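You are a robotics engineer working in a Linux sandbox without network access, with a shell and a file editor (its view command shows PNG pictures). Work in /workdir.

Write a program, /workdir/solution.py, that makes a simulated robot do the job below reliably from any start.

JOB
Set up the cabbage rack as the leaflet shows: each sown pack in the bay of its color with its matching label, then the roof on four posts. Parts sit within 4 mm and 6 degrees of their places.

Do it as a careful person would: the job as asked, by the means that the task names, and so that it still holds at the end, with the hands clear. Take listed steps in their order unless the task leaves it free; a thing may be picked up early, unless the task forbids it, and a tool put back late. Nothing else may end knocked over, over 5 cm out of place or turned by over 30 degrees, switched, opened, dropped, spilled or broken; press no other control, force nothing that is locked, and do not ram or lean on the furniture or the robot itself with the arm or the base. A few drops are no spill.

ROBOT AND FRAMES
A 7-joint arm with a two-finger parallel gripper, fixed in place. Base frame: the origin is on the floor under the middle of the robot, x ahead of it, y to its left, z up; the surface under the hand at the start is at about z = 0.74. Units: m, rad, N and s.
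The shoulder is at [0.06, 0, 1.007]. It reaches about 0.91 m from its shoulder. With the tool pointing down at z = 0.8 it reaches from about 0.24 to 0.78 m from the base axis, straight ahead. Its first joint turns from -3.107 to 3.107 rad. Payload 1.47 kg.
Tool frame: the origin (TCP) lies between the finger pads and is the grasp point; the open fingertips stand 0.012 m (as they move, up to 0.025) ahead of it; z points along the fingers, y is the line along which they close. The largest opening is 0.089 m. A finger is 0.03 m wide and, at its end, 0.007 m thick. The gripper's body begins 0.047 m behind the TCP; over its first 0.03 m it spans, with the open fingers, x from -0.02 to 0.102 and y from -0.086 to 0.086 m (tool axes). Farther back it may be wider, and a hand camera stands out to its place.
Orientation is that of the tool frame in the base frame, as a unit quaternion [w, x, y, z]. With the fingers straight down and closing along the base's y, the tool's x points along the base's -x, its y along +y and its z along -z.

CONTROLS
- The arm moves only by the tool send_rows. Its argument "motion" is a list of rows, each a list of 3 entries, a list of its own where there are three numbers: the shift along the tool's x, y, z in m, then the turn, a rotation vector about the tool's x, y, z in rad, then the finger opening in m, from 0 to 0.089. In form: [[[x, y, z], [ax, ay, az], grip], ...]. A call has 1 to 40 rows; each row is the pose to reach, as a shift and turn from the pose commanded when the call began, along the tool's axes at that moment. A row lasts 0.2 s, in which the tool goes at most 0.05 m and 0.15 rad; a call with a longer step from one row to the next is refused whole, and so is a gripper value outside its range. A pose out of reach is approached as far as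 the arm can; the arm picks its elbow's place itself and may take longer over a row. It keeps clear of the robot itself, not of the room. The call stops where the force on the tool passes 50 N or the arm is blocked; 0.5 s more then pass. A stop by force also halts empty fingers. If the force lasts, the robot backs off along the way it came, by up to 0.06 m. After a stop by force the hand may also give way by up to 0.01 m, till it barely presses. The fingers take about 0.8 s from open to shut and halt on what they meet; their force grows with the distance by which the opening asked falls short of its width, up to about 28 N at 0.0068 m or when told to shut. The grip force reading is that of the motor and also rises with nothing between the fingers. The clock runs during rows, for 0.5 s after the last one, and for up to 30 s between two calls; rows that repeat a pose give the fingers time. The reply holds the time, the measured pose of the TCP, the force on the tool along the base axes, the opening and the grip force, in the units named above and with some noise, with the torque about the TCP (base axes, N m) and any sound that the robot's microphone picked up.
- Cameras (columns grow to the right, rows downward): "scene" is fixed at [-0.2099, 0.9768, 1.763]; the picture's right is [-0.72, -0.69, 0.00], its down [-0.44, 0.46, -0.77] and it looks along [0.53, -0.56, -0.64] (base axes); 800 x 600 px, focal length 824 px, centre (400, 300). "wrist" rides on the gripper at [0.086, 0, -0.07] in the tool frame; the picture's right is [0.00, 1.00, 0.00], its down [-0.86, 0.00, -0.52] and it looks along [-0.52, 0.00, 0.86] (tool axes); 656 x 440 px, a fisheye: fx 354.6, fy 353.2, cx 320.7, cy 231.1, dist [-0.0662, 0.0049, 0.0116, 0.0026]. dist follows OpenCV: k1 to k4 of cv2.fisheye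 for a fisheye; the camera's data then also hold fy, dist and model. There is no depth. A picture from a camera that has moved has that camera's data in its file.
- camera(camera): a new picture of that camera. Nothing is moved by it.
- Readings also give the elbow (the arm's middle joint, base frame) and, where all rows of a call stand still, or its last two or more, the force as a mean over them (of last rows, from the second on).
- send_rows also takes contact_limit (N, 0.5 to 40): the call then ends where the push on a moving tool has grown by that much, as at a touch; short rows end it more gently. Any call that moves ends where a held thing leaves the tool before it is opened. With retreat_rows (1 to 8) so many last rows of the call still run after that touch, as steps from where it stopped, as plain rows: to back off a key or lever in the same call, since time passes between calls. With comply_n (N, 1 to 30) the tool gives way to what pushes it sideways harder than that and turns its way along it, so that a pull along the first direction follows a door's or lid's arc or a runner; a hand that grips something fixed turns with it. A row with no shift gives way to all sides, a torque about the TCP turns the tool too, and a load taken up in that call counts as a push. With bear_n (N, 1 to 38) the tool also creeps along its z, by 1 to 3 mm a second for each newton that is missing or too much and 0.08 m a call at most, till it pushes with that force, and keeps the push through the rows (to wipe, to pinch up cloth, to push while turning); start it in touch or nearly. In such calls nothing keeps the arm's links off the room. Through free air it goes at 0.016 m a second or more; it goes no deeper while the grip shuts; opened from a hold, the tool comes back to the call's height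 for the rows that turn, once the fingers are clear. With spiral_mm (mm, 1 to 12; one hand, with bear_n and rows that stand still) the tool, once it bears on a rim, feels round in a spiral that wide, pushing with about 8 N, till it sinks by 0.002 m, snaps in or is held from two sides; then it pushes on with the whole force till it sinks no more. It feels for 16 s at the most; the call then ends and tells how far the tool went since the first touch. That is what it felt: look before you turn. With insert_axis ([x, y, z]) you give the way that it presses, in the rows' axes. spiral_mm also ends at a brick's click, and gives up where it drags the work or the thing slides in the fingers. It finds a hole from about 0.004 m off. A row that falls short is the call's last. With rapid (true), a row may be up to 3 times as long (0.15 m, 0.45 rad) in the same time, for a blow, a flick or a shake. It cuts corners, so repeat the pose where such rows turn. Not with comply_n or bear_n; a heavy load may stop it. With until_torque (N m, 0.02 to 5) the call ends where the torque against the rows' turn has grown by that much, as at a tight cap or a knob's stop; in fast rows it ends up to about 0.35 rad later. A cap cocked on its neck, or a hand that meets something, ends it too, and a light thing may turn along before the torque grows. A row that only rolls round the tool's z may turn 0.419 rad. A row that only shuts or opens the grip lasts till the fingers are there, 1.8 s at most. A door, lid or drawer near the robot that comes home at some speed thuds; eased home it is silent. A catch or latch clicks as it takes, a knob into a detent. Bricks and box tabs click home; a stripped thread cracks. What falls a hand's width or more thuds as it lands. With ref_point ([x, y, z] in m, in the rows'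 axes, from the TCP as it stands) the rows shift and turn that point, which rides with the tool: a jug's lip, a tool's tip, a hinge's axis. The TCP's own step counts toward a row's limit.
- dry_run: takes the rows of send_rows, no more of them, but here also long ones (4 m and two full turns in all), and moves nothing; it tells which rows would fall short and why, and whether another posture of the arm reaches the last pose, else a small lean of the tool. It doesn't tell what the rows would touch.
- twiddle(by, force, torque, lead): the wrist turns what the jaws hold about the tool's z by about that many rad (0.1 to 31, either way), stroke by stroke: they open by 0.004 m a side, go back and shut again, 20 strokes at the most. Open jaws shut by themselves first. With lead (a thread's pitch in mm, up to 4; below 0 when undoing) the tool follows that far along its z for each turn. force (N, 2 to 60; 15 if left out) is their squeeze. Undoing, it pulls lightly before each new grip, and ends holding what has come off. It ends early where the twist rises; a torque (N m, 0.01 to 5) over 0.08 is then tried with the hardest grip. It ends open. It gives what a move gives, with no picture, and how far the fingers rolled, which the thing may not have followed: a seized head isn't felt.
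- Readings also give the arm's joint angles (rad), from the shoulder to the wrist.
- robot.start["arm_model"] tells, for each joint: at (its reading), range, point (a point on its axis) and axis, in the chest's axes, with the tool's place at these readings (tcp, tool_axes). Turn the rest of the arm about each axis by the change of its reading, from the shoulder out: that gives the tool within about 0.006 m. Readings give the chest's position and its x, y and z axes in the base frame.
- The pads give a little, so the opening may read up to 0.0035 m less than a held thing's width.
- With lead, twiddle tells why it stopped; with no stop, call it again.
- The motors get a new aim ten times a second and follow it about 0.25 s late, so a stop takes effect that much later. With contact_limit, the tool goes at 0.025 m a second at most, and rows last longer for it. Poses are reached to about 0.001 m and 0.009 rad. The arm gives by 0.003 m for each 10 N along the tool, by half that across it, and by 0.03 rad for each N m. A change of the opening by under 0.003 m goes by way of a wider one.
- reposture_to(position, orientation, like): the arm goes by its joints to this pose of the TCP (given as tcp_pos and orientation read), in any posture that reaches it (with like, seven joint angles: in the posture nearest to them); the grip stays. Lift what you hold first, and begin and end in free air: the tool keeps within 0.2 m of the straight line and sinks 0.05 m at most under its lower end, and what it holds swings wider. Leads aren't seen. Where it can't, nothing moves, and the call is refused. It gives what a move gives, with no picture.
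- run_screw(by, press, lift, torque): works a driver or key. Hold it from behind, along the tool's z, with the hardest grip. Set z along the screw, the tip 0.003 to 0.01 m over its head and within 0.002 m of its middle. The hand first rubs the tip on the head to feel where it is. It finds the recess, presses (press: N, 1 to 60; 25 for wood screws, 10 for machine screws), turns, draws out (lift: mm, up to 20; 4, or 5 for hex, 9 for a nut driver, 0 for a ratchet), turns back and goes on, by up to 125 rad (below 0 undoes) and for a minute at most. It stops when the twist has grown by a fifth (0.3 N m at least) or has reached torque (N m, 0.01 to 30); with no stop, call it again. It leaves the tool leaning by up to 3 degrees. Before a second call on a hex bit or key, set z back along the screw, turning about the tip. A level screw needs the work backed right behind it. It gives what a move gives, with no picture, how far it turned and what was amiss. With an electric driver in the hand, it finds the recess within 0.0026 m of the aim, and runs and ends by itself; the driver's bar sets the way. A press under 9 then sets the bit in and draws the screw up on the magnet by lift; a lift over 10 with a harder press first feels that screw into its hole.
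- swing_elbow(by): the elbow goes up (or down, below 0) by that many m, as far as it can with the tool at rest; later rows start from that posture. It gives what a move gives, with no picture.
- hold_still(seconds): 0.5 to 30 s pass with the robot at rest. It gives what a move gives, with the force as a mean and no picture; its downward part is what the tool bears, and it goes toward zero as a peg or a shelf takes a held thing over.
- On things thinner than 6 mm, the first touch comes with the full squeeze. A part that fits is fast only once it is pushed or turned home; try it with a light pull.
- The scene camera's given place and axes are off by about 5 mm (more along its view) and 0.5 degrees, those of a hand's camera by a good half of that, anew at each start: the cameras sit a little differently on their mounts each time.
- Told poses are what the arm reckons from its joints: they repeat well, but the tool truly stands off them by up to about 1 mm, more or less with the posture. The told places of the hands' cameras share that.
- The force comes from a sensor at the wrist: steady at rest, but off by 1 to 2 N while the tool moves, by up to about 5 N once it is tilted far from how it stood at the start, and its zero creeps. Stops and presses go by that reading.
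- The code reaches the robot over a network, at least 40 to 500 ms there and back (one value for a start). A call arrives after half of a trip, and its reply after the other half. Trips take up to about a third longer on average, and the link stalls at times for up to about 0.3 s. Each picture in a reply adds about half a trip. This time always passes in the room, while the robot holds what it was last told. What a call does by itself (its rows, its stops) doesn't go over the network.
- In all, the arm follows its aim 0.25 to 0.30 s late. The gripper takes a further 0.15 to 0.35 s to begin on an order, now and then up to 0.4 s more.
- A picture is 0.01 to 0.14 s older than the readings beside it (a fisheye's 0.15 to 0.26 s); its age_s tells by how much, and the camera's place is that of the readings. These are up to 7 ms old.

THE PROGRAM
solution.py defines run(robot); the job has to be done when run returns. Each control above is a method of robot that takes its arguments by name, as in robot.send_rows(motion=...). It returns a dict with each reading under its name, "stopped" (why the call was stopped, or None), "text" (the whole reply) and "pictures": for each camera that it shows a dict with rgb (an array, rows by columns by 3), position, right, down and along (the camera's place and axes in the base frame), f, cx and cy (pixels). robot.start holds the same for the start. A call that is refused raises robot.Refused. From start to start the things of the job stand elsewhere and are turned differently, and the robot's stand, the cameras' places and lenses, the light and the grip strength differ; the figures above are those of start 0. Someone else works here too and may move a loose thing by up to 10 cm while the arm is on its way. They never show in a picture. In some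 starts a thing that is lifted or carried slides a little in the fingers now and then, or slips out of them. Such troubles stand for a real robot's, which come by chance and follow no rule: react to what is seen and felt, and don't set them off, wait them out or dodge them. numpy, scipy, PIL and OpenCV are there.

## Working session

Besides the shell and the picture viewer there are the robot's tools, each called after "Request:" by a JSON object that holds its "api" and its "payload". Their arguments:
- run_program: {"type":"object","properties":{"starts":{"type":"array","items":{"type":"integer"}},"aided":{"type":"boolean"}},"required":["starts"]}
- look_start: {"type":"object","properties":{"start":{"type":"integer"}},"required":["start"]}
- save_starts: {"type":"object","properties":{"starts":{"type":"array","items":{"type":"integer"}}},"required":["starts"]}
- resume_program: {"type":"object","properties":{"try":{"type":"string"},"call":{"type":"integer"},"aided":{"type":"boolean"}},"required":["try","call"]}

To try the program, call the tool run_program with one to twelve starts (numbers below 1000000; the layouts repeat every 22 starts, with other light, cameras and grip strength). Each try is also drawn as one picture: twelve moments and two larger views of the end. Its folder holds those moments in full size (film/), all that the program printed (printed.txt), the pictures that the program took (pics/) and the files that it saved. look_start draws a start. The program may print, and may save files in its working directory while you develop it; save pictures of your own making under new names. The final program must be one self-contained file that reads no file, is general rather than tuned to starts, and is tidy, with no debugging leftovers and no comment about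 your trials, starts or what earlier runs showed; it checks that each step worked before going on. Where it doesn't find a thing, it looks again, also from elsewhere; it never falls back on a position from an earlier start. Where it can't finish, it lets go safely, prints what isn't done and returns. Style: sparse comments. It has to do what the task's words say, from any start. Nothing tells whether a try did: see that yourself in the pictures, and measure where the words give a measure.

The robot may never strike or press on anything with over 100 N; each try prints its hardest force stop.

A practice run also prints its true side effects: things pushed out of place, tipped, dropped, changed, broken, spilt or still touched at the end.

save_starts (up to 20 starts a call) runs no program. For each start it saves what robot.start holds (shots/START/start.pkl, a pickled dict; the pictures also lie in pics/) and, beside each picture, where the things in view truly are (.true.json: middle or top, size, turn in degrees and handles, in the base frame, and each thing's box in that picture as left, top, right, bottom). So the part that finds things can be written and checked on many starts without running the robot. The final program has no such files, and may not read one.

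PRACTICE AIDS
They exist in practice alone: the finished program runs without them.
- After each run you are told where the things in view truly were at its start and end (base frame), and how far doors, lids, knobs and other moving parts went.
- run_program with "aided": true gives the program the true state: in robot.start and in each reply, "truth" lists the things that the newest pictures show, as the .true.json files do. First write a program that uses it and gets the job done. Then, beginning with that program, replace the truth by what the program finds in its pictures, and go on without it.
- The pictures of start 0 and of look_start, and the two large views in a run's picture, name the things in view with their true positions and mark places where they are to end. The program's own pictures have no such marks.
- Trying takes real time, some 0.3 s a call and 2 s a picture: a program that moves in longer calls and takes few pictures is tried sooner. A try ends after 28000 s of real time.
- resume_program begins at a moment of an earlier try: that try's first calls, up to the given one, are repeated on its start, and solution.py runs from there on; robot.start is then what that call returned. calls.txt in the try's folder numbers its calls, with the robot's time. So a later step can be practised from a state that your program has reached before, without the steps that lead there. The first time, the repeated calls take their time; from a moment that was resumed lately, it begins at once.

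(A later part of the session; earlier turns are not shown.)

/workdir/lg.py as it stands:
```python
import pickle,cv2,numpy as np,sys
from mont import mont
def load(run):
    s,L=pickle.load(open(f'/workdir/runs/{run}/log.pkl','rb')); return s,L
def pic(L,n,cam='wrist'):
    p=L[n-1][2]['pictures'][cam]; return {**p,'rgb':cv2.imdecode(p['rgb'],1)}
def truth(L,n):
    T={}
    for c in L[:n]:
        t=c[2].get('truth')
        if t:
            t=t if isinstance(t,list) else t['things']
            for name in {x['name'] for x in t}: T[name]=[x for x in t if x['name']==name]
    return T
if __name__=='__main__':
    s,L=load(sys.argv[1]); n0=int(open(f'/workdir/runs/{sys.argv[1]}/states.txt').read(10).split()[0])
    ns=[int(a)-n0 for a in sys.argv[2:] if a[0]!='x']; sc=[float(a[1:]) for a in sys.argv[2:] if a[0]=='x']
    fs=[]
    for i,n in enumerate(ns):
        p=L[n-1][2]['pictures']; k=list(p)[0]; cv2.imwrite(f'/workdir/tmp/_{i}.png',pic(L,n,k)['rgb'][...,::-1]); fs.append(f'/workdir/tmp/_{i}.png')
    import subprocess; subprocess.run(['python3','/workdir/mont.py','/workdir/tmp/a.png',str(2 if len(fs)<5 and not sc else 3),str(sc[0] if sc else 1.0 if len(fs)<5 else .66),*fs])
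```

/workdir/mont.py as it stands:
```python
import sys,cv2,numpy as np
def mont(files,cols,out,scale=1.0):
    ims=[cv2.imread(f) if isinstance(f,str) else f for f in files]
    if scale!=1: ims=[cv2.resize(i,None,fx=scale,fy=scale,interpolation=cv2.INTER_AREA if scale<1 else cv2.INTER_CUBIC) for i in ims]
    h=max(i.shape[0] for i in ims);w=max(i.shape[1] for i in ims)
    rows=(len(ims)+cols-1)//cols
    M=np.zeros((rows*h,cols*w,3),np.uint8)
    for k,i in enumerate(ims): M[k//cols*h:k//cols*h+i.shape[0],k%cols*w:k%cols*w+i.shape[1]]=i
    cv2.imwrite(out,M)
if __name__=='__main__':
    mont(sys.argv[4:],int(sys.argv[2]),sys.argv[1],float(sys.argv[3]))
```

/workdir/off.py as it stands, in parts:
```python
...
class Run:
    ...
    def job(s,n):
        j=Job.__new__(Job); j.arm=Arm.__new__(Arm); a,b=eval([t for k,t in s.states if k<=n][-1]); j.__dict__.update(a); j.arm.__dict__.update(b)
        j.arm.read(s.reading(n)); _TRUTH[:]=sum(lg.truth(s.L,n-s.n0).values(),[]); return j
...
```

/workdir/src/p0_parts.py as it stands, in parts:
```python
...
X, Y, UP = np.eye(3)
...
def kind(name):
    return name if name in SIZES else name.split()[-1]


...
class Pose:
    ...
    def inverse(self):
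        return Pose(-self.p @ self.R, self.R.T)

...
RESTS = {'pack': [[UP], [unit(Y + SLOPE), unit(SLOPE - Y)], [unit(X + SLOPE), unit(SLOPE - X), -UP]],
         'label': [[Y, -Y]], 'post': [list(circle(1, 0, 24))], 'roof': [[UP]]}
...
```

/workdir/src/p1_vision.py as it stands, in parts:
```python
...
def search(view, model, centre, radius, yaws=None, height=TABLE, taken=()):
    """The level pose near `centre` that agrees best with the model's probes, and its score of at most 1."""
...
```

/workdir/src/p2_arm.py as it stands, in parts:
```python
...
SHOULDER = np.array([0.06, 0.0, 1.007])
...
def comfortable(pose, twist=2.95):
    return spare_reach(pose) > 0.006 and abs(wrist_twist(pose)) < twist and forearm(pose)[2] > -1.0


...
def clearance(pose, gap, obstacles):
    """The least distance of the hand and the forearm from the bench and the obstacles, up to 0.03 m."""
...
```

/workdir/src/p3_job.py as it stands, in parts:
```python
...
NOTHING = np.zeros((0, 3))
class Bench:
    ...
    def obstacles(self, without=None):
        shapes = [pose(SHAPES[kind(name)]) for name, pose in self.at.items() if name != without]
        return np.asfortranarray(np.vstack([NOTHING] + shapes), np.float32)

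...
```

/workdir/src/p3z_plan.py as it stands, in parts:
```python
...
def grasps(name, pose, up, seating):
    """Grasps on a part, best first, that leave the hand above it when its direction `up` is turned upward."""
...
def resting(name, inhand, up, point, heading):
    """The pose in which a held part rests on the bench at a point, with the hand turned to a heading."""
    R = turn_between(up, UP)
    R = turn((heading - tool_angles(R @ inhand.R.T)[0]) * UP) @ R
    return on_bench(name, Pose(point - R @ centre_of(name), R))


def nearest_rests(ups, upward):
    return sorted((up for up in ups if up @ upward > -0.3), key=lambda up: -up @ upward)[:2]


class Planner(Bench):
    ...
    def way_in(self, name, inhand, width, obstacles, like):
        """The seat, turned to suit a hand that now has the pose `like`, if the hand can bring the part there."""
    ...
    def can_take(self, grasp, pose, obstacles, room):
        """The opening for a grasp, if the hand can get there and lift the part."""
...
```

```bash
cd /workdir && sed -n 1,175p src/p1_vision.py
```

```text
# ---------------------------------------------------------------- pictures

# Tones are log(R/G), log(B/G) in a picture whose bench top has been made grey.
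TONES = {'green': (-0.68, -0.43), 'red': (0.8, 0.02), 'yellow': (0.13, -0.98), 'blue': (-0.5, 0.63), 'purple': (0.34, 0.72)}
FAINTEST = {'green': 0.25, 'red': 0.42, 'yellow': 0.48, 'blue': 0.3, 'purple': 0.25}
EVEN = 0.4


def ramp(x, zero, one):
    return np.clip((x - zero) / (one - zero), 0, 1)


def bench_grey(rgb):
    """The commonest near-neutral colour of a picture of the bench."""
    px = cv2.blur(rgb.astype(np.float32), (5, 5))[::3, ::3].reshape(-1, 3) + 1
    a, b = np.log(px[:, 0] / px[:, 1]), np.log(px[:, 2] / px[:, 1])
    ok = (px[:, 1] > 70) & (px[:, 1] < 215) & (abs(a - 0.07) < 0.2) & (abs(b + 0.07) < 0.2)
    counts, edges_a, edges_b = np.histogram2d(a[ok], b[ok], 60, [[-0.2, 0.4], [-0.4, 0.2]])
    i, j = np.unravel_index(cv2.GaussianBlur(counts, (0, 0), 1.5).argmax(), counts.shape)
    return np.median(px[ok & (abs(a - edges_a[i] - 0.005) < 0.03) & (abs(b - edges_b[j] - 0.005) < 0.03)], axis=0)


def sample(image, uv):
    flat = np.clip(uv, -9, 9999).reshape(-1, 2).astype(np.float32)
    count = len(flat)
    grid = np.resize(flat, (count // 1000 + 1, 1000, 2))
    values = cv2.remap(image, grid, None, cv2.INTER_LINEAR, borderValue=0)
    return values.reshape(-1, *image.shape[2:])[:count].reshape(uv.shape[:-1] + image.shape[2:])


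class View:
    """One picture with its camera; `fix` corrects the camera's place on its mount."""

    def __init__(self, picture, grey, fix, hand, gap):
        u, _, vt = np.linalg.svd(np.array([picture['right'], picture['down'], picture['along']]).T)
        self.told = Pose(picture['position'], u @ vt)
        self.focal = np.array([picture['f'], picture.get('fy', picture['f'])])
        self.middle = np.array([picture['cx'], picture['cy']])
        self.dist = picture.get('dist')
        self.correct(fix)
        image = (picture['rgb'].astype(np.float32) + 4) / (grey + 4).astype(np.float32)
        soft = cv2.GaussianBlur(image, (0, 0), 0.7)
        self.a, self.b = np.log(soft[..., 0] / soft[..., 1]), np.log(soft[..., 2] / soft[..., 1])
        value = soft.max(axis=2)
        bench = value[(np.hypot(self.a, self.b) < 0.05) & (value > 0.65) & (value < 1.28)]
        exposure = np.float32(np.median(bench) if bench.size > 5000 else 1)
        self.image, self.value = image / exposure, value / exposure
        self.maps = {}
        self.clear = np.ones(value.shape, np.float32)
        self.expected = np.ones((*value.shape, 3), np.float32) * np.float32([9, 1, 1])
        rows, columns = np.indices(value.shape)
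        self.clear[np.hypot(columns - self.middle[0], rows - self.middle[1]) > 0.98 * self.focal[0]] = 0
        for box in hand_boxes(gap)[:None if self.dist is None else 8]:
            self.cover(hand(box_corners(box)))

    def correct(self, fix):
        self.camera = self.told @ Pose(fix[:3], turn(fix[3:]))

    def cover(self, points):
        hull = cv2.convexHull(np.round(self.project(points)).astype(np.int32))
        cv2.fillConvexPoly(self.clear, hull, 0)
        cv2.polylines(self.clear, [hull], True, 0, 7)

    def expect(self, things):
        """Paints the known things: how far they are, and what it proves to see there each of a sought part's two materials."""
        points = np.vstack([points for points, _ in things])
        worth = np.vstack([np.tile(w, (len(points), 1)) for points, w in things]).tolist()
        distance, uv = np.linalg.norm(points - self.camera.p, axis=1), np.round(self.project(points)).astype(int)
        self.expected[:] = 9, 1, 1
        for k in np.argsort(-distance):
            if 0 <= uv[k, 0] < self.clear.shape[1] and 0 <= uv[k, 1] < self.clear.shape[0]:
                cv2.circle(self.expected, uv[k].tolist(), int(0.006 * self.focal[0] / distance[k] + 1), (distance[k], *worth[k]), -1)

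    def project(self, points):
        q = self.camera.local(points)
        if self.dist is None:
            scale = 1 / np.maximum(q[..., 2], 1e-3)
        else:
            r = np.hypot(q[..., 0], q[..., 1]) + 1e-12
            t = np.minimum(np.arctan2(r, q[..., 2]), 1.5)
            scale = t * np.polyval([*self.dist[::-1], 1], t * t) / r
        return q[..., :2] * scale[..., None] * self.focal + self.middle

    def sees(self, points, solids=()):
        seen = sample(self.clear, self.project(points)) > 0.99
        for pose, size in solids:
            eye = pose.local(self.camera.p)
            ray = pose.local(points) - eye + 1e-12
            low, high = (corners_of(size)[:, None] - eye) / ray
            enter, leave = np.minimum(low, high).max(axis=1), np.maximum(low, high).min(axis=1)
            seen &= (enter > leave) | ((1 - enter) * np.linalg.norm(ray, axis=1) < 0.002)
        return seen

    def near_tone(self, a, b, radius):
        return ramp(np.hypot(self.a - a, self.b - b), 1.25 * radius, 0.75 * radius)

    def material(self, name):
        """How much each pixel looks like a material, 0 to 1."""
        if name not in self.maps:
            self.maps[name] = np.uint8(255 * self.classify(name))
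        return self.maps[name] * np.float32(1 / 255)

    def classify(self, name):
        if name in TONES:
            a, b = TONES[name]
            along, across = (self.a * a + self.b * b) / (a * a + b * b), (self.a * b - self.b * a) / (a * a + b * b)
            return (ramp(along, FAINTEST[name], FAINTEST[name] + 0.2) * ramp(abs(across) - 0.25 * along, 0.2, 0.1)
                    * ramp(self.value, 0.2, 0.3))
        if name.endswith(' rim'):
            return cv2.dilate(self.material(name[:-4]), np.ones((3, 3)))
        if name.endswith(' patch'):
            return np.maximum(cv2.morphologyEx(self.material('white'), cv2.MORPH_CLOSE, np.ones((5, 5))), EVEN) * (1 - self.material(name[:-6]))
        value = self.value
        return {'vivid': lambda: np.max([self.material(c) for c in COLOURS], axis=0),
                'wood': lambda: self.near_tone(0.15, -0.29, 0.15) * ramp(value, 0.75, 0.95),
                'post': lambda: np.maximum(self.near_tone(0.28, -0.28, 0.11) * ramp(value, 1.2, 1.0),
                                           self.near_tone(0.215, -0.185, 0.06) * ramp(value, 1.15, 1.0) * ramp(value, 0.35, 0.45)),
                'timber': lambda: self.near_tone(0.2, -0.3, 0.18),
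                'soil': lambda: self.near_tone(0.26, -0.09, 0.22) * ramp(value, 0.85, 0.65),
                'dark': lambda: ramp(value, 0.95, 0.75),
                'panel': lambda: self.near_tone(-0.08, 0.12, 0.11) * ramp(value, 0.95, 0.8),
                'bench': lambda: self.near_tone(0, 0, 0.12) * ramp(value, 0.35, 0.5),
                'white': lambda: self.near_tone(0, 0, 0.13) * ramp(value, 1.12, 1.26)}[name]()

    def share(self, name, points, solids=()):
        """The mean of a material over those of the points that are in sight, or nan."""
        seen = self.sees(points, solids)
        return sample(self.material(name), self.project(points[seen])).mean() if seen.mean() > 0.3 else np.nan


# ---------------------------------------------------------------- models

BRIGHT, WARM, DARKER = np.ones(3) / 3, np.array([1.0, 0.0, -1.0]), np.array([0.0, -0.5, -0.5])
HIDDEN, SHOWN, ALWAYS = 1, -1, 0


class Model:
    """A part's looks: probes (weight, material, points) to find it by, and edges to measure it by."""

    def __init__(self, symmetric=False, step=0.004, thickness=0.0):
        self.period, self.step, self.thickness = np.pi if symmetric else 2 * np.pi, step, thickness
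        self.probes, self.edges, self.solids, self.rods = [], np.zeros((0, 13)), [], []

    def include(self, part, pose, weight):
        self.probes += [(weight * w, material, np.round(pose(points), 3)) for w, material, points in part.probes if w >= 1]
        self.edge(pose(part.edges[:, :3]), part.edges[:, 3:6] @ pose.R.T, part.edges[:, 6:9] @ pose.R.T, part.edges[:, 9:12], part.edges[:, 12:])

    def edges_from(self, eye):
        """The edges, on the near side of a flat part, and the outlines of the rods (foot, levels, radius, if the foot shows)."""
        seen = Model()
        seen.edges = self.edges + np.sign(eye[1]) * self.thickness / 2 * np.eye(13)[1]
        for foot, low, high, r, whole in self.rods:
            towards, beside = heading_of(eye - foot), np.arccos(min(1.0, r / np.hypot(*(eye - foot)[:2])))
            for side in (-beside, beside):
                out = heading_vector(towards + side)
                seen.edge(foot + r * out + np.outer(span(low, high, 0.005), UP), UP, out, DARKER, ALWAYS)
            if whole:
                out = np.array([heading_vector(towards + a) for a in beside * np.linspace(-0.75, 0.75, 11)])
                seen.edge(foot + r * out + 0.002 * UP, np.cross(UP, out), unit(out - UP), DARKER, ALWAYS)
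        return seen.edges

    def solids_at(self, pose):
        return [(pose @ place, size) for place, size in self.solids]

    def probe(self, weight, material, *points):
        self.probes.append((weight, material, np.vstack(points)))

    def edge(self, points, along, outward, contrast, when):
        """An edge over which `contrast` falls; it counts `when` the face beside it is hidden or shown."""
        columns = [np.broadcast_to(c, points.shape) for c in (points, along, outward, contrast)]
        self.edges = np.vstack([self.edges, np.hstack(columns + [np.broadcast_to(when, (len(points), 1))])])

    def rectangle(self, x, y, z, hx, hy, contrast, when, step, hollow=False, corner=0.003):
        for sign in (-1, 1):
            out = -sign if hollow else sign
```

```bash
cd /workdir && for s in 9; do awk '/SABOTAGE/{f=1} f' runs/031_start$s/notes.txt | grep -vE 'measure|survey' | cut -c1-190 | head -90; done
```

```text
121 247s SABOTAGE row 9 of 31
122 250s    SOUND ['thud']
123 252s    STOP sabotage [0.431 0.0027 0.909] [0.55 0.22 0.909] [-0.1 0.4 0] 0 [0.108 -0.253 -0.098 2.48 -0.031 0.92 0.389]
123 252s SETBACK the arm was stopped on its way
124 254s LOST red label [0.431 0.0026 0.834]
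126 255s STEP find_again red label
129 261s    hunt red label 0.547 [0.453 0.0058 0.749] [0.523 0.85 -0.0658] T[0.8 -0.2 2.0 y-2.9 t90]!tilt94
135 269s    hunted red label 0.669 [0.453 0.0055 0.747] [0.507 0.861 -0.0283] T[0.8 -0.5 -0.2 y-1.3 t90]!tilt92
135 269s STEP pick ['blue label', 'purple label', 'green label', 'yellow label', 'red label']
135 269s    nudge red label [0.438 0.0068 0.777] [-89 -0 15] True [-0 -0.11 0]
138 279s    confirm red label 0.816 [-0.464 -0.226 0] T[1.0 -0.7 -0.2 y-2.0 t90]!tilt92
141 290s    STOP None [0.439 -0.0953 0.795] [0.441 -0.0953 0.8] [-0.4 0.1 0] 0 [-0.513 -0.003 0.3 2.74 0.37 0.164 0.981]
143 293s STEP find_again red label
146 300s    hunt red label 0.903 [0.464 0.0052 0.741] [-0 -1 0] T[2.1 0.2 0.0 y0.0 t90]
152 308s    hunted red label 0.669 [0.463 0.005 0.741] [-0 -1 -0] T[0.9 0.0 0.0 y0.9 t90]
152 308s STEP pick ['blue label', 'purple label', 'green label', 'yellow label', 'red label']
152 308s    nudge red label [0.46 -0.0323 0.767] [-4.62 -0 0] True [-0 -0.11 0]
155 316s    confirm red label 0.937 [-0.693 -0.462 0] T[0.2 -0.4 0.0 y0.9 t90]
158 327s    STOP None [0.459 -0.135 0.784] [0.463 -0.133 0.791] [-0.2 0.2 0] 0 [-0.393 0.18 0.066 2.43 -0.024 0.536 -0.227]
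160 330s STEP find_again red label
163 335s    hunt red label 0.505 [0.461 -0.102 0.741] [-0 -1 -0] T[1.9 0.3 0.0 y0.0 t90]
169 342s    hunted red label 0.564 [0.46 -0.102 0.741] [0 1 0] T[1.3 0.1 0.0 y0.3 t90]
169 342s STEP pick ['blue label', 'purple label', 'green label', 'yellow label', 'red label']
169 342s    plan red label 0 0.004 [0 33.4 88.4] [-89.7 40 -0] 0.022 True
172 351s    confirm red label 0.677 [-0.209 -0.194 0] T[1.1 -0.1 0.0 y0.4 t90]
172 351s    searched label block 0.32 [138 48 -0.0001]
175 357s SETBACK the fingers met something on the way to the red label
178 360s    searched label block 0.509 [-9.22 -58.6 -0.0001]
178 360s STEP find_again red label
180 366s    reposture [-0.096 0.099 -0.016 1.4 0.002 1.6 -0.003]
183 371s    hunt red label 0.496 [0.461 -0.102 0.741] [-0 -1 0] T[1.9 -0.1 0.0 y-0.2 t90]
189 378s    hunted red label 0.56 [0.46 -0.102 0.741] [0 1 -0] T[1.4 -0.1 0.0 y0.3 t90]
189 378s STEP pick ['blue label', 'purple label', 'green label', 'yellow label', 'red label']
189 378s    plan red label 0 0.004 [0 33.6 86.1] [-89.7 28 -0] 0.022 True
192 387s    confirm red label 0.697 [-0.718 0.0838 0] T[0.7 -0.0 0.0 y0.2 t90]
195 393s SETBACK the fingers met something on the way to the red label
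198 395s    searched label block 0.441 [-2.14 -58.9 -0.0001]
198 395s STEP find_again red label
201 402s    hunt red label 0.493 [0.461 -0.102 0.741] [-0 1 -0] T[1.5 -0.2 0.0 y0.3 t90]
207 409s    hunted red label 0.568 [0.46 -0.102 0.741] [0 1 -0] T[1.4 -0.2 0.0 y0.2 t90]
207 409s STEP pick ['blue label', 'purple label', 'green label', 'yellow label', 'red label']
207 409s    plan red label 1 0.004 [0 29 80] [-89.8 -0 -0] 0.022 True
210 418s    confirm red label 0.743 [-0.249 0.944 0] T[1.1 0.8 0.0 y0.2 t90]
213 424s SETBACK the fingers met something on the way to the red label
216 426s STEP find_again red label
219 433s    hunt red label 0.486 [0.461 -0.102 0.741] [-0 -1 0] T[1.7 0.0 0.0 y0.0 t90]
225 440s    hunted red label 0.559 [0.461 -0.102 0.741] [0 1 -0] T[1.5 -0.0 0.0 y0.4 t90]
225 440s STEP pick ['blue label', 'purple label', 'green label', 'yellow label', 'red label']
225 440s    plan red label 1 0.004 [0 29 80] [90.4 -0 0] 0.022 True
228 450s    confirm red label 0.658 [-0.543 0.415 0] T[1.2 0.4 0.0 y0.1 t90]
231 455s SETBACK the fingers met something on the way to the red label
235 463s rss 286 real 741
235 463s cpu 34
```

```bash
cd /workdir && python3 lg.py 031_start9 131 133 135 138 152 172 x.66
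```

```text
(no output)
```

View /workdir/tmp/a.png

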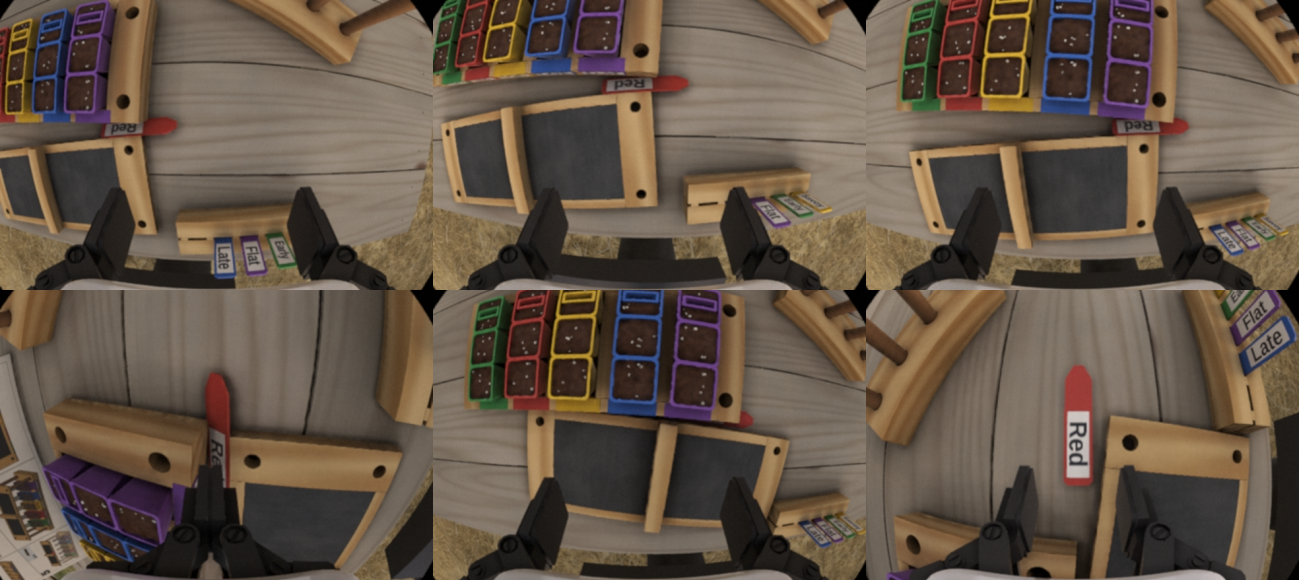

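```bash
cd /workdir && for s in 0 1 18 2 16; do echo == $s; awk '/SABOTAGE/{f=1} f' runs/031_start$s/notes.txt | grep -E 'SABOT|LOST|hunted|nudge|plan |STOP|SETB|gripped|SOUND|seated' | grep -v sabotage | cut -c1-150 | head -22; done
```

```text
== 0
153 329s SABOTAGE row 12 of 18
155 334s SETBACK the arm was stopped on its way
156 336s LOST blue label [0.542 0.0325 0.834]
167 353s    hunted blue label 0.65 [0.433 0.0673 0.769] [-0.204 0.943 0.263] T[-0.2 1.3 1.7 y0.5 t74]
167 353s    nudge blue label [0.436 0.062 0.797] [9.36 -0 0] True [-0.0225 -0.039 0]
172 368s    STOP None [0.418 0.0247 0.778] [0.414 0.0226 0.798] [2.2 3 13.2] 0 [0.328 0.031 -0.257 2.66 0.024 0.44 -0.122]
173 370s    STOP None [0.417 0.0301 0.796] [0.422 0.0316 0.803] [-0.2 -0.2 -0.2] 0 [0.333 -0.028 -0.25 2.65 -0.014 0.52 -0.073]
184 386s    hunted blue label 0.646 [0.433 0.056 0.75] [0.14 0.974 -0.18] T[0.5 2.0 0.2 y-0.0 t99]
184 386s    nudge blue label [0.431 0.0584 0.779] [69 -0 0] True [0.0225 0.039 0]
189 402s    STOP stopped in row 6: the force on the tool passed its limit at 50 N (the readings are from after the stop); the commanded pose is now th
201 421s    hunted blue label 0.647 [0.444 0.0193 0.762] [0.122 0.973 -0.194] T[1.6 8.3 12.8 y-1.9 t99]!tilt101
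201 421s    nudge blue label [0.446 0.0217 0.789] [3.21 -0 0] True [-0.039 0.0225 0]
213 442s    hunted blue label 0.81 [0.462 -0.0444 0.745] [0 1 -0] T[0.1 1.6 2.3 y0.2 t91]
213 442s    nudge blue label [0.429 -0.0471 0.775] [-7.27 20 0] True [-0 -0.045 0]
225 465s    hunted blue label 0.788 [0.463 -0.0437 0.746] [-0 -1 0] T[0.5 2.3 3.0 y1.8 t91]
225 465s    nudge blue label [0.419 -0.0538 0.774] [-7.39 40 15] True [-0 -0.045 0]
239 494s    hunted blue label 0.804 [0.462 -0.0438 0.745] [0 -1 -0] T[-0.1 2.2 1.5 y1.9 t91]
239 494s    nudge blue label [0.419 -0.0374 0.773] [-7.09 40 -15] True [-0 -0.045 0]
253 523s    hunted blue label 0.812 [0.462 -0.0448 0.745] [-0 1 -0] T[0.2 1.2 1.8 y-0.7 t91]
253 523s SETBACK the blue label cannot be got at
256 530s SETBACK the blue label cannot be got at
259 534s SETBACK the blue label cannot be got at
== 1
180 341s SABOTAGE row 20 of 28
182 348s SETBACK the arm was stopped on its way
183 349s LOST red label [0.602 0.2 0.835]
194 363s    hunted red label 0.186 [0.585 0.138 0.785] [-0.2 -0.45 -0.87] T[5.8 -24.0 -39.3 y2.5 t30]!tilt151
202 376s    hunted red label 0.121 [0.581 0.124 0.774] [-0.0212 0.815 -0.58] T[2.4 -37.6 -50.1 y5.0 t30]!tilt125
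210 390s    hunted red label 0 [0.622 0.147 0.753] [-0.0516 0.964 0.263] T[43.2 -14.6 -71.2 y-44.1 t30]!tilt75
220 409s    hunted red label 0.0367 [0.59 0.209 0.772] [-0.81 -0.224 0.542] T[11.1 47.3 -52.4 y49.7 t30]!tilt57
226 427s SETBACK the red label is not to be found
236 440s    hunted red label 0.0828 [0.587 0.184 0.777] [-0.184 0.82 -0.541] T[7.9 21.7 -47.0 y-11.5 t30]!tilt123
244 453s    hunted red label 0.194 [0.579 0.124 0.774] [-0.0813 0.734 -0.674] T[-0.4 -37.8 -50.1 y-0.4 t30]!tilt132
252 468s    hunted red label 0.0127 [0.578 0.202 0.773] [0.15 0.826 -0.544] T[-0.6 40.1 -51.0 y-9.3 t30]!tilt123
262 494s SETBACK the red label is not to be found
== 18
178 343s SABOTAGE row 10 of 22
179 347s    SOUND ['thud']
180 348s SETBACK the arm was stopped on its way
181 350s LOST green label [0.582 0.111 0.834]
192 366s    hunted green label 0.852 [0.524 0.0149 0.741] [0 1 0] T[0.9 -0.1 0.0 y-0.2 t90]
192 366s    plan green label 1 0.004 [0 29 55] [-12.2 -0 0] 0.022 True
199 380s    gripped green label 0.0158 [-0.1 -0.5 7.1] [1.45 0.199 -2.9]
201 384s SETBACK the fingers missed the green label
213 399s    hunted green label 0.859 [0.524 0.0149 0.741] [-0 1 0] T[0.9 -0.1 0.0 y-0.0 t90]
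215 406s    plan green label 1 0.004 [-0 31 68.2] [-12 8 -0] 0.022 True
222 419s    gripped green label 0.022 [0.3 -0.2 2.9] [0.41 0.811 -5.08]
231 434s    plan green label 0 0.004 [0 33.3 85.3] [-89.8 -24 0] 0.022 True
237 445s    gripped green label 0.022 [0.3 -0.4 4.5] [0.678 -0.576 -5.25]
241 457s    seated green pack 0 [-0 -0 0] 1.37e-05 True T[0.2 1.1 0.0 y0.6 t0]
252 478s    seated green label 0.787 [0.117 -0.243 0.131] 0.412 True T[-1.0 0.0 0.1 y-0.2 t1]
252 478s    plan yellow label 0 0.004 [0 -0 93] [-2.29 -0 -0] 0.022 False
257 491s    gripped yellow label 0.022 [0.7 0 0.6] [0.612 -0.306 -0.6]
258 493s SABOTAGE row 0 of 19
260 496s SETBACK the arm was stopped on its way
261 497s LOST yellow label [0.452 -0.163 0.834]
272 510s    hunted yellow label 0.187 [0.433 -0.177 0.796] [-0.0116 0.0351 0.999] T[0.5 -0.3 -0.1 y-0.8 t2]
282 529s    hunted yellow label 0.00469 [0.592 0.201 0.769] [0.901 0.155 -0.406] T[159.1 377.7 -26.9 y-68.6 t2]!tilt114
== 2
158 318s SABOTAGE row 3 of 21
160 322s    SOUND ['thud']
160 322s SETBACK the arm was stopped on its way
161 323s LOST blue label [0.363 -0.0984 0.833]
172 339s    hunted blue label 0 [0.579 0.0174 0.748] [0.0951 0.981 0.169] T[356.6 91.4 747.3 y-38.9 t90]!tilt80
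186 375s SETBACK the blue label is not to be found
196 388s    hunted blue label 0 [0.574 0.0542 0.751] [-0.0764 -0.973 0.22] T[352.4 128.2 749.8 y-56.1 t90]!tilt77
210 424s SETBACK the blue label is not to be found
== 16
182 336s SABOTAGE row 2 of 14
184 340s SETBACK the arm was stopped on its way
185 341s LOST blue label [0.42 -0.0119 0.834]
196 356s    hunted blue label 0.607 [0.414 -0.0413 0.759] [0.0246 0.926 -0.376] T[3.6 -0.3 -0.1 y0.1 t112]
196 356s    nudge blue label [0.415 -0.0412 0.785] [53.4 -0 0] True [0.039 -0.0225 0]
201 371s    STOP None [0.455 -0.0635 0.767] [0.455 -0.0637 0.788] [-2.5 0.2 8.2] 0 [0.19 0.185 -0.333 2.51 0.147 0.463 -1.2]
213 388s    hunted blue label 0.605 [0.426 -0.0429 0.741] [0 1 0] T[3.5 -0.9 0.0 y0.1 t90]
213 388s    plan blue label 1 0.004 [0 31.8 77.3] [3.14 12 0] 0.022 True
220 402s    gripped blue label 0.022 [-0.3 -1.1 4.3] [0.278 -0.508 -3.48]
229 418s    plan blue label 0 0.004 [0 33.6 87.6] [-76 -36 0] 0.022 True
235 429s    gripped blue label 0.022 [1 0.4 1.7] [0.116 -0.625 -4.43]
238 440s    seated blue pack 1 [2.52 -0.646 2.04] 0.489 True T[2.6 -0.4 2.0 y-0.1 t0]
250 462s    seated blue label 0.741 [-0.859 -1.04 -0.443] 0.0948 True T[1.8 -0.9 2.0 y0.1 t0]
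250 462s    plan purple label 0 0.004 [-0 0 75] [-87 -0 -0] 0.002 False
256 474s    gripped purple label 0.002 [0.1 -0.2 -0.1] [-0.149 -0.631 0.6]
259 481s    seated purple pack 0.948 [0.388 0.307 -0.273] 1.14 True T[1.0 -0.1 -0.3 y0.2 t0]
268 498s    seated purple label 0.722 [-0.947 -0.126 -0.12] 0.13 True T[1.1 -1.1 0.0 y0.1 t0]
268 498s    plan green label 0 0.004 [-0 0 75] [-86.2 -0 -0] 0.002 False
273 510s    gripped green label 0.002 [0 -0.3 -0.5] [-0.29 -0.353 -0.3]
274 512s SABOTAGE row 6 of 37
275 514s    SOUND ['thud']
276 516s    SOUND ['thud']
```

```bash
cd /workdir && python3 - <<'E'
import lg,cv2,numpy as np
def get(run,n):
    s,L=lg.load(run)
    while 'wrist' not in L[n-1][2]['pictures']: n-=1
    return cv2.resize(lg.pic(L,n)['rgb'][...,::-1],None,fx=.7,fy=.7)
ims=[get('031_start0',165),get('031_start0',184),get('031_start0',225),get('031_start1',190),get('031_start1',192),get('031_start1',194),get('031_start18',270),get('031_start15',200),get('031_start16',194)]
cv2.imwrite('tmp/a.png',np.vstack([np.hstack(ims[k:k+3]) for k in (0,3,6)]))
E
```

```text
(no output)
```

View /workdir/tmp/a.png

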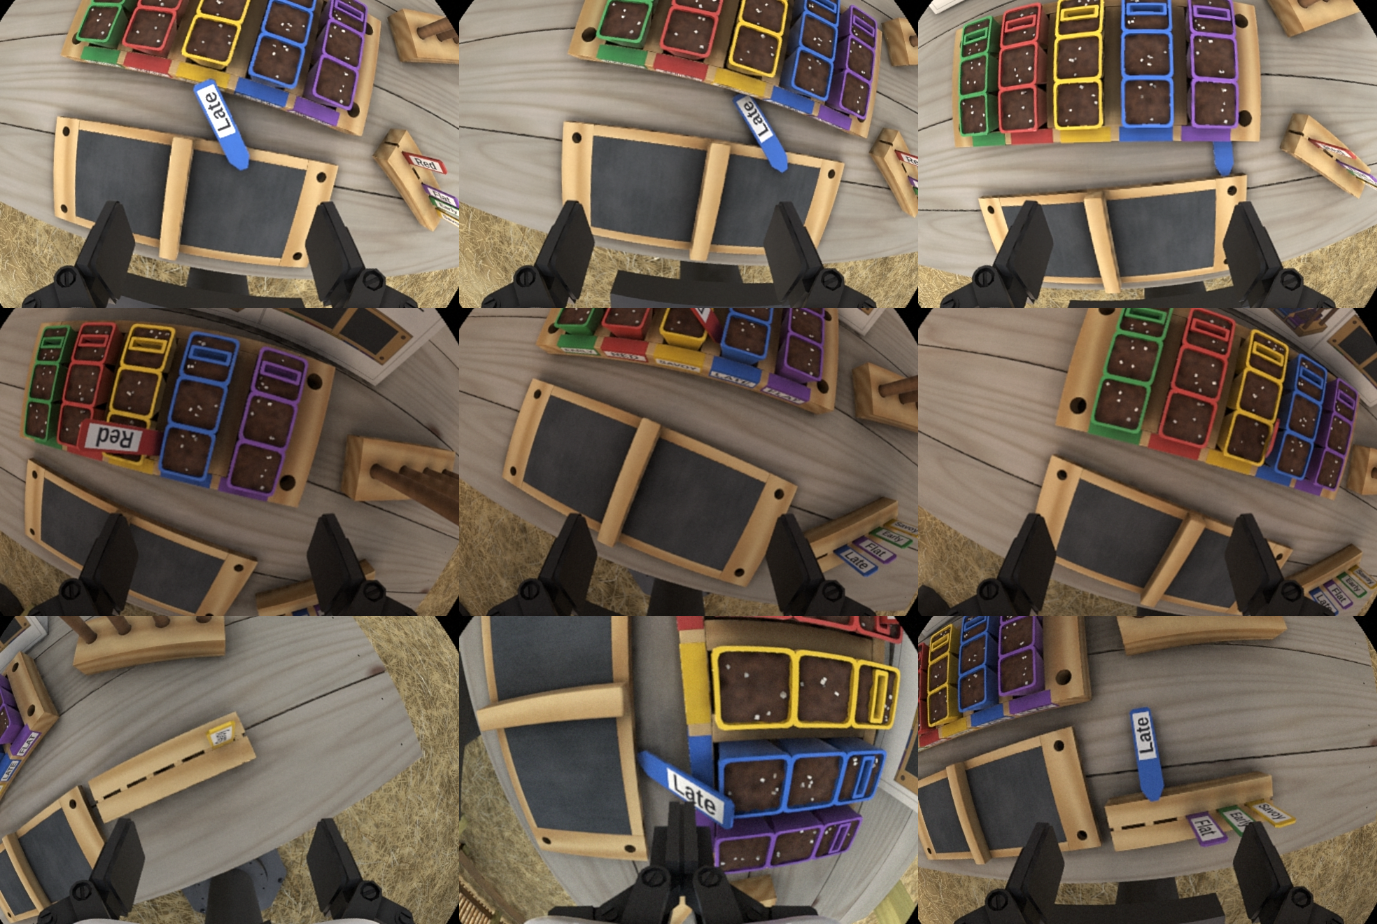

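```bash
cd /workdir && grep -E "hunted" runs/031_start15/notes.txt | head -3 | cut -c1-150; cat > tg.py <<'E'
from off import *
import collections
def why(j,name,stage,room=.002):
    pose=j.at[name]; obstacles=j.obstacles(name); C=collections.Counter()
    for up in nearest_rests(RESTS[kind(name)][stage-1],pose.R[2]) if stage else [UP]:
        for g in grasps(name,pose,up,stage==0):
            inhand=g.hand.inverse()@pose; k='w%.3f '%g.width
            if not comfortable(g.hand): C[k+'uncomf']+=1; continue
            if clearance(g.hand,g.width,NOTHING)<room: C[k+'table']+=1; continue
            if stage:
                hand=resting(name,inhand,up,SHOULDER+.55*X,np.pi/3)@inhand.inverse()
                if not comfortable(hand) or clearance(hand,g.width,NOTHING)<.004: C[k+'rest']+=1; continue
            if not j.can_take(g,pose,obstacles,room): C[k+'take']+=1; continue
            if not stage and not j.way_in(name,inhand,g.width,obstacles,g.hand): C[k+'wayin']+=1; continue
            C[k+'ok']+=1
    return dict(C)
if __name__=='__main__':
  for a in sys.argv[1:]:
    r,n,name=a.split(','); j=Run(r).job(int(n)); name=name.replace('_',' ')
    for st in (0,1): print(a,st,why(j,name,st))
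E
python3 tg.py 031_start0,167,blue_label 031_start0,184,blue_label 031_start9,135,red_label 031_start16,196,blue_label
```

```text
172 314s    hunted blue label 0.482 [0.433 0.308 0.753] [-0 1 0] T[10.2 15.1 -27.1 y10.2 t39]!tilt90
184 338s    hunted blue label 0.492 [0.443 0.301 0.756] [0 1 -0] T[18.5 7.0 -23.0 y-13.2 t40]!tilt90
196 358s    hunted blue label 0.843 [0.426 0.295 0.78] [0.0408 0.648 0.761] T[2.4 1.4 1.1 y-0.3 t40]
031_start0,167,blue_label 0 {'w0.022 take': 63, 'w0.022 table': 21, 'w0.022 wayin': 4, 'w0.022 uncomf': 62}
031_start0,167,blue_label 1 {'w0.022 rest': 193, 'w0.022 uncomf': 77, 'w0.022 table': 6}
031_start0,184,blue_label 0 {'w0.022 table': 69, 'w0.022 take': 21}
031_start0,184,blue_label 1 {'w0.022 table': 216, 'w0.022 rest': 104}
031_start9,135,red_label 0 {'w0.022 table': 110}
031_start9,135,red_label 1 {'w0.022 table': 330}
031_start16,196,blue_label 0 {'w0.022 table': 34, 'w0.022 take': 1, 'w0.022 uncomf': 35}
031_start16,196,blue_label 1 {'w0.022 rest': 131, 'w0.022 uncomf': 112, 'w0.022 table': 41}
```

```bash
cd /workdir && for s in 3 7; do echo == $s; awk '/SABOTAGE/{f=1} f' runs/031_start$s/notes.txt | grep -E 'SABOT|LOST|hunted|nudge|plan .*post|STOP|SETB|gripped.*post|SOUND|tight|free|repost' | grep -v sabotage | cut -c1-200 | tail -32; done
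```

```text
== 3
261 542s    hunted yellow label 0.691 [0.495 -0.0361 0.741] [0 -1 -0] T[-0.0 0.9 0.0 y0.4 t90]
270 566s SETBACK the fingers missed the yellow label
282 582s    hunted yellow label 0.666 [0.495 -0.0365 0.741] [0 -1 -0] T[-0.1 0.5 0.0 y-0.0 t90]
291 601s SETBACK the fingers missed the yellow label
303 617s    hunted yellow label 0.69 [0.495 -0.0364 0.741] [-0 -1 -0] T[0.1 0.6 0.0 y-0.1 t90]
311 634s    free place 1 0.03 True -45 [0.42 0.41 0.741]
338 691s    reposture [-0.569 -0.412 0.503 2.02 -1.06 0.206 1.26]
339 692s    reposture [-0.169 -0.155 0.251 1.71 -0.534 0.909 0.639]
340 694s    reposture [0.183 0.101 0.047 1.4 -0.009 1.6 0.005]
344 701s    plan first post 0 0.004 [-1.79 -3.1 164] [-38.8 16 0] 0.016 False
350 712s    gripped first post 0.0158 [0 0 0.8] [0.84 0.198 0.203]
391 783s    STOP None [0.659 0.281 0.945] [0.658 0.279 0.938] [-1.1 0.7 8.2] 0.0155 [0.25 0.496 0.218 1.53 -0.068 0.876 -0.113]
391 783s SETBACK the arm was stopped on its way
393 786s    STOP None [0.658 0.28 0.978] [0.659 0.281 0.985] [-0.2 -0.1 0.4] 0.0155 [0.255 0.471 0.218 1.47 -0.068 0.967 -0.11]
402 804s    STOP None [0.655 0.282 0.941] [0.655 0.277 0.931] [-1.7 4 16.7] 0.0158 [0.372 0.424 0.061 1.68 0.087 0.691 -0.206]
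402 804s SETBACK the arm was stopped on its way
404 807s    STOP None [0.655 0.277 0.966] [0.655 0.282 0.981] [0.4 0.5 0] 0.0155 [0.382 0.401 0.045 1.63 0.054 0.778 -0.182]
410 814s    free place 2 0.03 True 0 [0.574 0.359 0.741]
414 824s    STOP None [0.585 0.368 0.9] [0.583 0.366 0.892] [1 0.4 10.5] 0.0155 [0.503 0.417 0.12 1.81 -0.098 0.56 0.07]
414 824s SETBACK the arm was stopped on its way
416 827s    STOP None [0.584 0.366 0.932] [0.585 0.368 0.941] [-0.3 0.2 0.2] 0.0155 [0.494 0.375 0.131 1.78 -0.084 0.651 0.058]
421 831s    free place 2 0.03 True 30 [0.355 0.403 0.742]
423 839s    STOP None [0.359 0.414 0.874] [0.358 0.41 0.862] [-1 1 18.2] 0.0155 [1.04 0.089 -0.126 2.36 0.817 0.379 -1.29]
423 839s SETBACK the arm was stopped on its way
425 842s    STOP None [0.358 0.409 0.901] [0.359 0.413 0.914] [0.4 -0.2 0.2] 0.0155 [1.04 0.017 -0.143 2.36 0.651 0.445 -1.13]
431 847s    free place 2 0.03 True 0 [0.454 0.396 0.742]
433 854s    STOP None [0.462 0.401 0.873] [0.459 0.398 0.862] [0.1 0.3 15.9] 0.0155 [1.13 0.237 -0.312 2.27 0.356 0.138 -0.283]
433 854s SETBACK the arm was stopped on its way
435 857s    STOP None [0.459 0.399 0.902] [0.462 0.401 0.913] [0.4 0.5 0.3] 0.0155 [1.2 0.164 -0.403 2.26 0.216 0.239 -0.168]
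443 869s    reposture [0.859 0.099 -0.021 1.4 0.005 1.6 -0.003]
443 869s    free place 2 0.03 True 0 [0.39 0.395 0.745]
461 901s    hunted first post 0.677 [0.413 0.423 0.748] [0.259 -0.966 -0] T[-2.5 -0.4 -0.3 y0.7 t90]
== 7
286 602s SABOTAGE row 3 of 4
288 606s SETBACK the arm was stopped on its way
289 607s LOST red label [0.605 0.276 0.827]
297 620s    reposture [-0.227 0.094 -0.037 1.41 0 1.59 -0.002]
297 620s    plan first post 0 0.004 [-1.79 -3.1 164] [-3.88 16 0] 0.016 False
303 632s    gripped first post 0.016 [0.4 -0.2 0.2] [0.255 0.504 0.103]
304 634s SABOTAGE row 5 of 25
305 636s    SOUND ['thud']
306 639s SETBACK the arm was stopped on its way
307 640s LOST first post [0.542 -0.0195 0.874]
318 654s    hunted first post 0.701 [0.446 -0.0482 0.772] [0.023 -0.968 0.252] T[-0.9 -0.2 -0.8 y-19.8 t76]
318 654s    plan first post 0 0.004 [0.139 -16.6 124] [163 -20 -1.35] 0.016 True
325 674s    gripped first post 0.0155 [0.6 -0.3 0.7] [0.125 0.0059 -9.27]
351 729s    reposture [0.632 0.096 -0.009 1.41 0 1.59 -0.002]
353 732s    plan second post 0 0.004 [-2.53 -2.53 164] [-18.9 16 0] 0.016 False
359 745s    gripped second post 0.016 [0.5 -0.2 0.4] [0.0344 -0.0761 -0.197]
360 748s SABOTAGE row 2 of 11
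362 751s SETBACK the arm was stopped on its way
363 753s LOST second post [0.621 -0.033 0.844]
374 766s    hunted second post 0.801 [0.621 -0.133 0.85] [-0.0232 -0.0062 -1] T[0.9 -1.6 1.4 y5.3 t0]!tilt179
374 766s    nudge second post [0.625 -0.134 0.884] [-13.3 20 -0] True [-0.055 -0.0953 0]
375 773s SETBACK no clear way
378 776s    nudge second post [0.614 -0.139 0.883] [-13.3 40 15] True [-0.055 -0.0953 0]
378 776s SETBACK no clear way
381 781s    nudge second post [0.618 -0.125 0.883] [-13.3 40 -15] True [-0.055 -0.0953 0]
381 781s SETBACK no clear way
383 784s    nudge second post [0.616 -0.131 0.859] [-13.3 40 -0] True [-0.055 -0.0953 0]
383 784s SETBACK no clear way
385 788s    nudge second post [0.615 -0.135 0.899] [-73.4 -0 15] True [-0.055 -0.0953 0]
385 788s SETBACK no clear way
387 791s    nudge second post [0.627 -0.128 0.902] [-13.4 20 -15] True [-0.055 -0.0953 0]
387 791s SETBACK no clear way
```

```bash
cd /workdir && awk '$1>=344 && $1<=410' runs/031_start3/notes.txt | grep -v "measure" | cut -c1-220; python3 lg.py 031_start7 370 372 374 x.66; cp tmp/a.png tmp/b.png
```

```text
344 701s STEP pick ['first post', 'second post', 'third post', 'fourth post']
344 701s    plan first post 0 0.004 [-1.79 -3.1 164] [-38.8 16 0] 0.016 False
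350 712s    gripped first post 0.0158 [0 0 0.8] [0.84 0.198 0.203]
351 715s STEP carry
354 722s    held post 0.66 [-0.38 -0.441 -0.0098] T[-0.9 0.5 -0.2 y0.3 t0]
357 728s    lowered [0.302 -0.304 27.5] [-0.2 -0.1 0.2] 0.0158
361 734s    lowered [1.7 0.196 28] [0 0.1 0.5] 0.0158
365 740s    lowered [-2.28 -0.515 30.1] [0.4 -0.1 1.2] 0.0158
369 746s    lowered [-0.382 2.08 30] [0.2 0.2 1.3] 0.0158
373 752s    lowered [1.11 -1.16 28] [0.2 0.3 0.4] 0.0158
377 758s    lowered [4.47 2.06 30.1] [0.2 0.2 1.2] 0.0158
381 764s    lowered [-3.53 -0.938 30.2] [0.2 -0.3 1] 0.0158
387 774s    shown 0.89 [1.32 -1.1 2.78 3.91 -2.2 -1.98] 0.703 [-0.0283 1.89 24.9] [0.138 1.05 0.51] T[-1.2 0.3 0.4 y-0.1 t1] T[-1.1 -0.3 25.3 y-0.6 t1]
387 774s STEP carry
390 781s    held post 0.55 [1.87 -0.291 0.0095] T[0.1 1.6 25.5 y-0.3 t2]
391 783s    STOP None [0.659 0.281 0.945] [0.658 0.279 0.938] [-1.1 0.7 8.2] 0.0155 [0.25 0.496 0.218 1.53 -0.068 0.876 -0.113]
391 783s SETBACK the arm was stopped on its way
393 786s    STOP None [0.658 0.28 0.978] [0.659 0.281 0.985] [-0.2 -0.1 0.4] 0.0155 [0.255 0.471 0.218 1.47 -0.068 0.967 -0.11]
394 786s STEP carry
398 794s    shown 0.882 [1.56 -1.1 2.54 3.84 -2.49 -2.49] 0.746 [-5.13 -8.56 7.14] [0.282 -6 -0.346] T[-3.9 2.3 24.7 y-1.5 t5]!tilt0 T[-4.6 2.6 31.3 y-1.2 t5]
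398 794s STEP carry
401 802s    held post 0.5 [2.13 0.514 0.108] T[1.2 1.5 31.5 y-1.3 t0]
402 804s    STOP None [0.655 0.282 0.941] [0.655 0.277 0.931] [-1.7 4 16.7] 0.0158 [0.372 0.424 0.061 1.68 0.087 0.691 -0.206]
402 804s SETBACK the arm was stopped on its way
404 807s    STOP None [0.655 0.277 0.966] [0.655 0.282 0.981] [0.4 0.5 0] 0.0155 [0.382 0.401 0.045 1.63 0.054 0.778 -0.182]
406 808s STEP carry
410 814s    shown 0.889 [0.81 -1.06 2.86 3.96 -1.88 -0.396] 0.697 [-9.69 -15.6 1.33] [0.152 -7.54 0.0885] T[-8.5 4.6 28.9 y-2.0 t9]!tilt1 T[-4.2 2.3 29.3 y-2.2 t9]!tilt7
410 814s STEP carry
410 814s    free place 2 0.03 True 0 [0.574 0.359 0.741]
```

View /workdir/tmp/b.png

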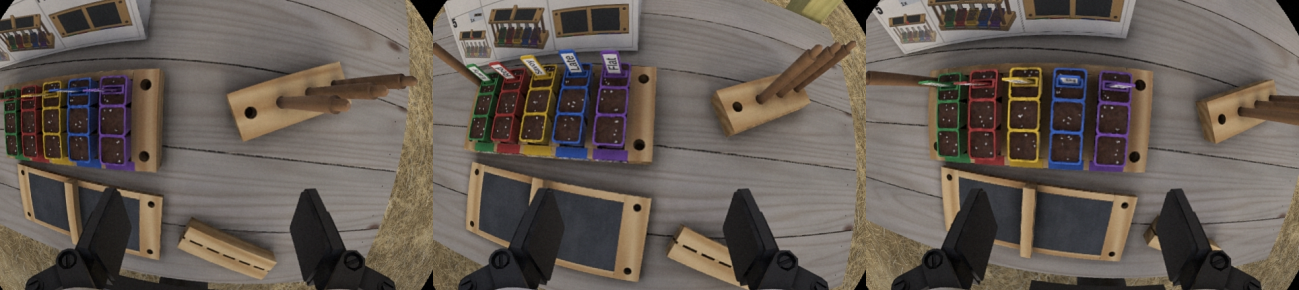

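```bash
cd /workdir && awk '$1>=344 && $1<=357' runs/031_start3/notes.txt | grep "measure" | cut -c1-220; grep -h "lowered" runs/0{19,22,31}_start*/notes.txt | wc -l; python3 - <<'E'
import re,glob,numpy as np
# per post insertion: sequence of lowered heights
for f in sorted(glob.glob('/workdir/runs/0[123]*_start*/notes.txt')):
    if f.split('/')[3][:3]<'019': continue
    cur=None; out=[]
    for l in open(f):
        if 'gripped' in l:
            cur=l.split()[3:5] if 'post' in l else None
            if cur: out.append([])
        elif cur and 'lowered' in l:
            m=re.search(r'\[(.*?)\]',l).group(1).split(); out[-1].append('%.0f'%float(m[2]))
    if out: print(f.split('/')[3],' | '.join(','.join(o) for o in out))
E
python3 lg.py 031_start3 354 386 387 x.66
```

```text
344 701s    measure post block 0 0.865 0.918 [0.365 -0.506 0.0001] -0.0162 
347 705s    measure post block 0 0.867 0.972 [-0.0544 -0.108 0.0001] -0.0729 
354 722s    measure rack 0 0.775 0.817 [0.0265 0.97 -0.0002] 0.302 T[0.1 0.4 0.0 y0.7 t0]
296
019_start0 -0 | 28,30,0 | 
019_start12 0 | 0 | -0 | -0
019_start15 29,30,30,30,0 | -0 | -0 | -0
019_start19 0 | -0 | 28,30,-0 | -0
019_start2 0 | 0 | 0 | 2
019_start9 28,30,30,30,30,0 | 29,30,30,-0 | -0 | 29,30,28,0
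020_start19 
021_start19  | 3 | 0 |  | 
022_start11 0 | -0 |  | 33,33,3 | -0
022_start14 -0 | 0 |  | 3 | -0
022_start3 0 | -0 | -0 |  | 1 | 1
031_start12 -0 | 0 | 0 |  | 28,28,27,27,28,28,-2
031_start17  | -0 | 28,30,0 | -0 | -1 | -0
031_start3 28,28,30,30,28,30,30
031_start7  | 30,30,0 | 
```

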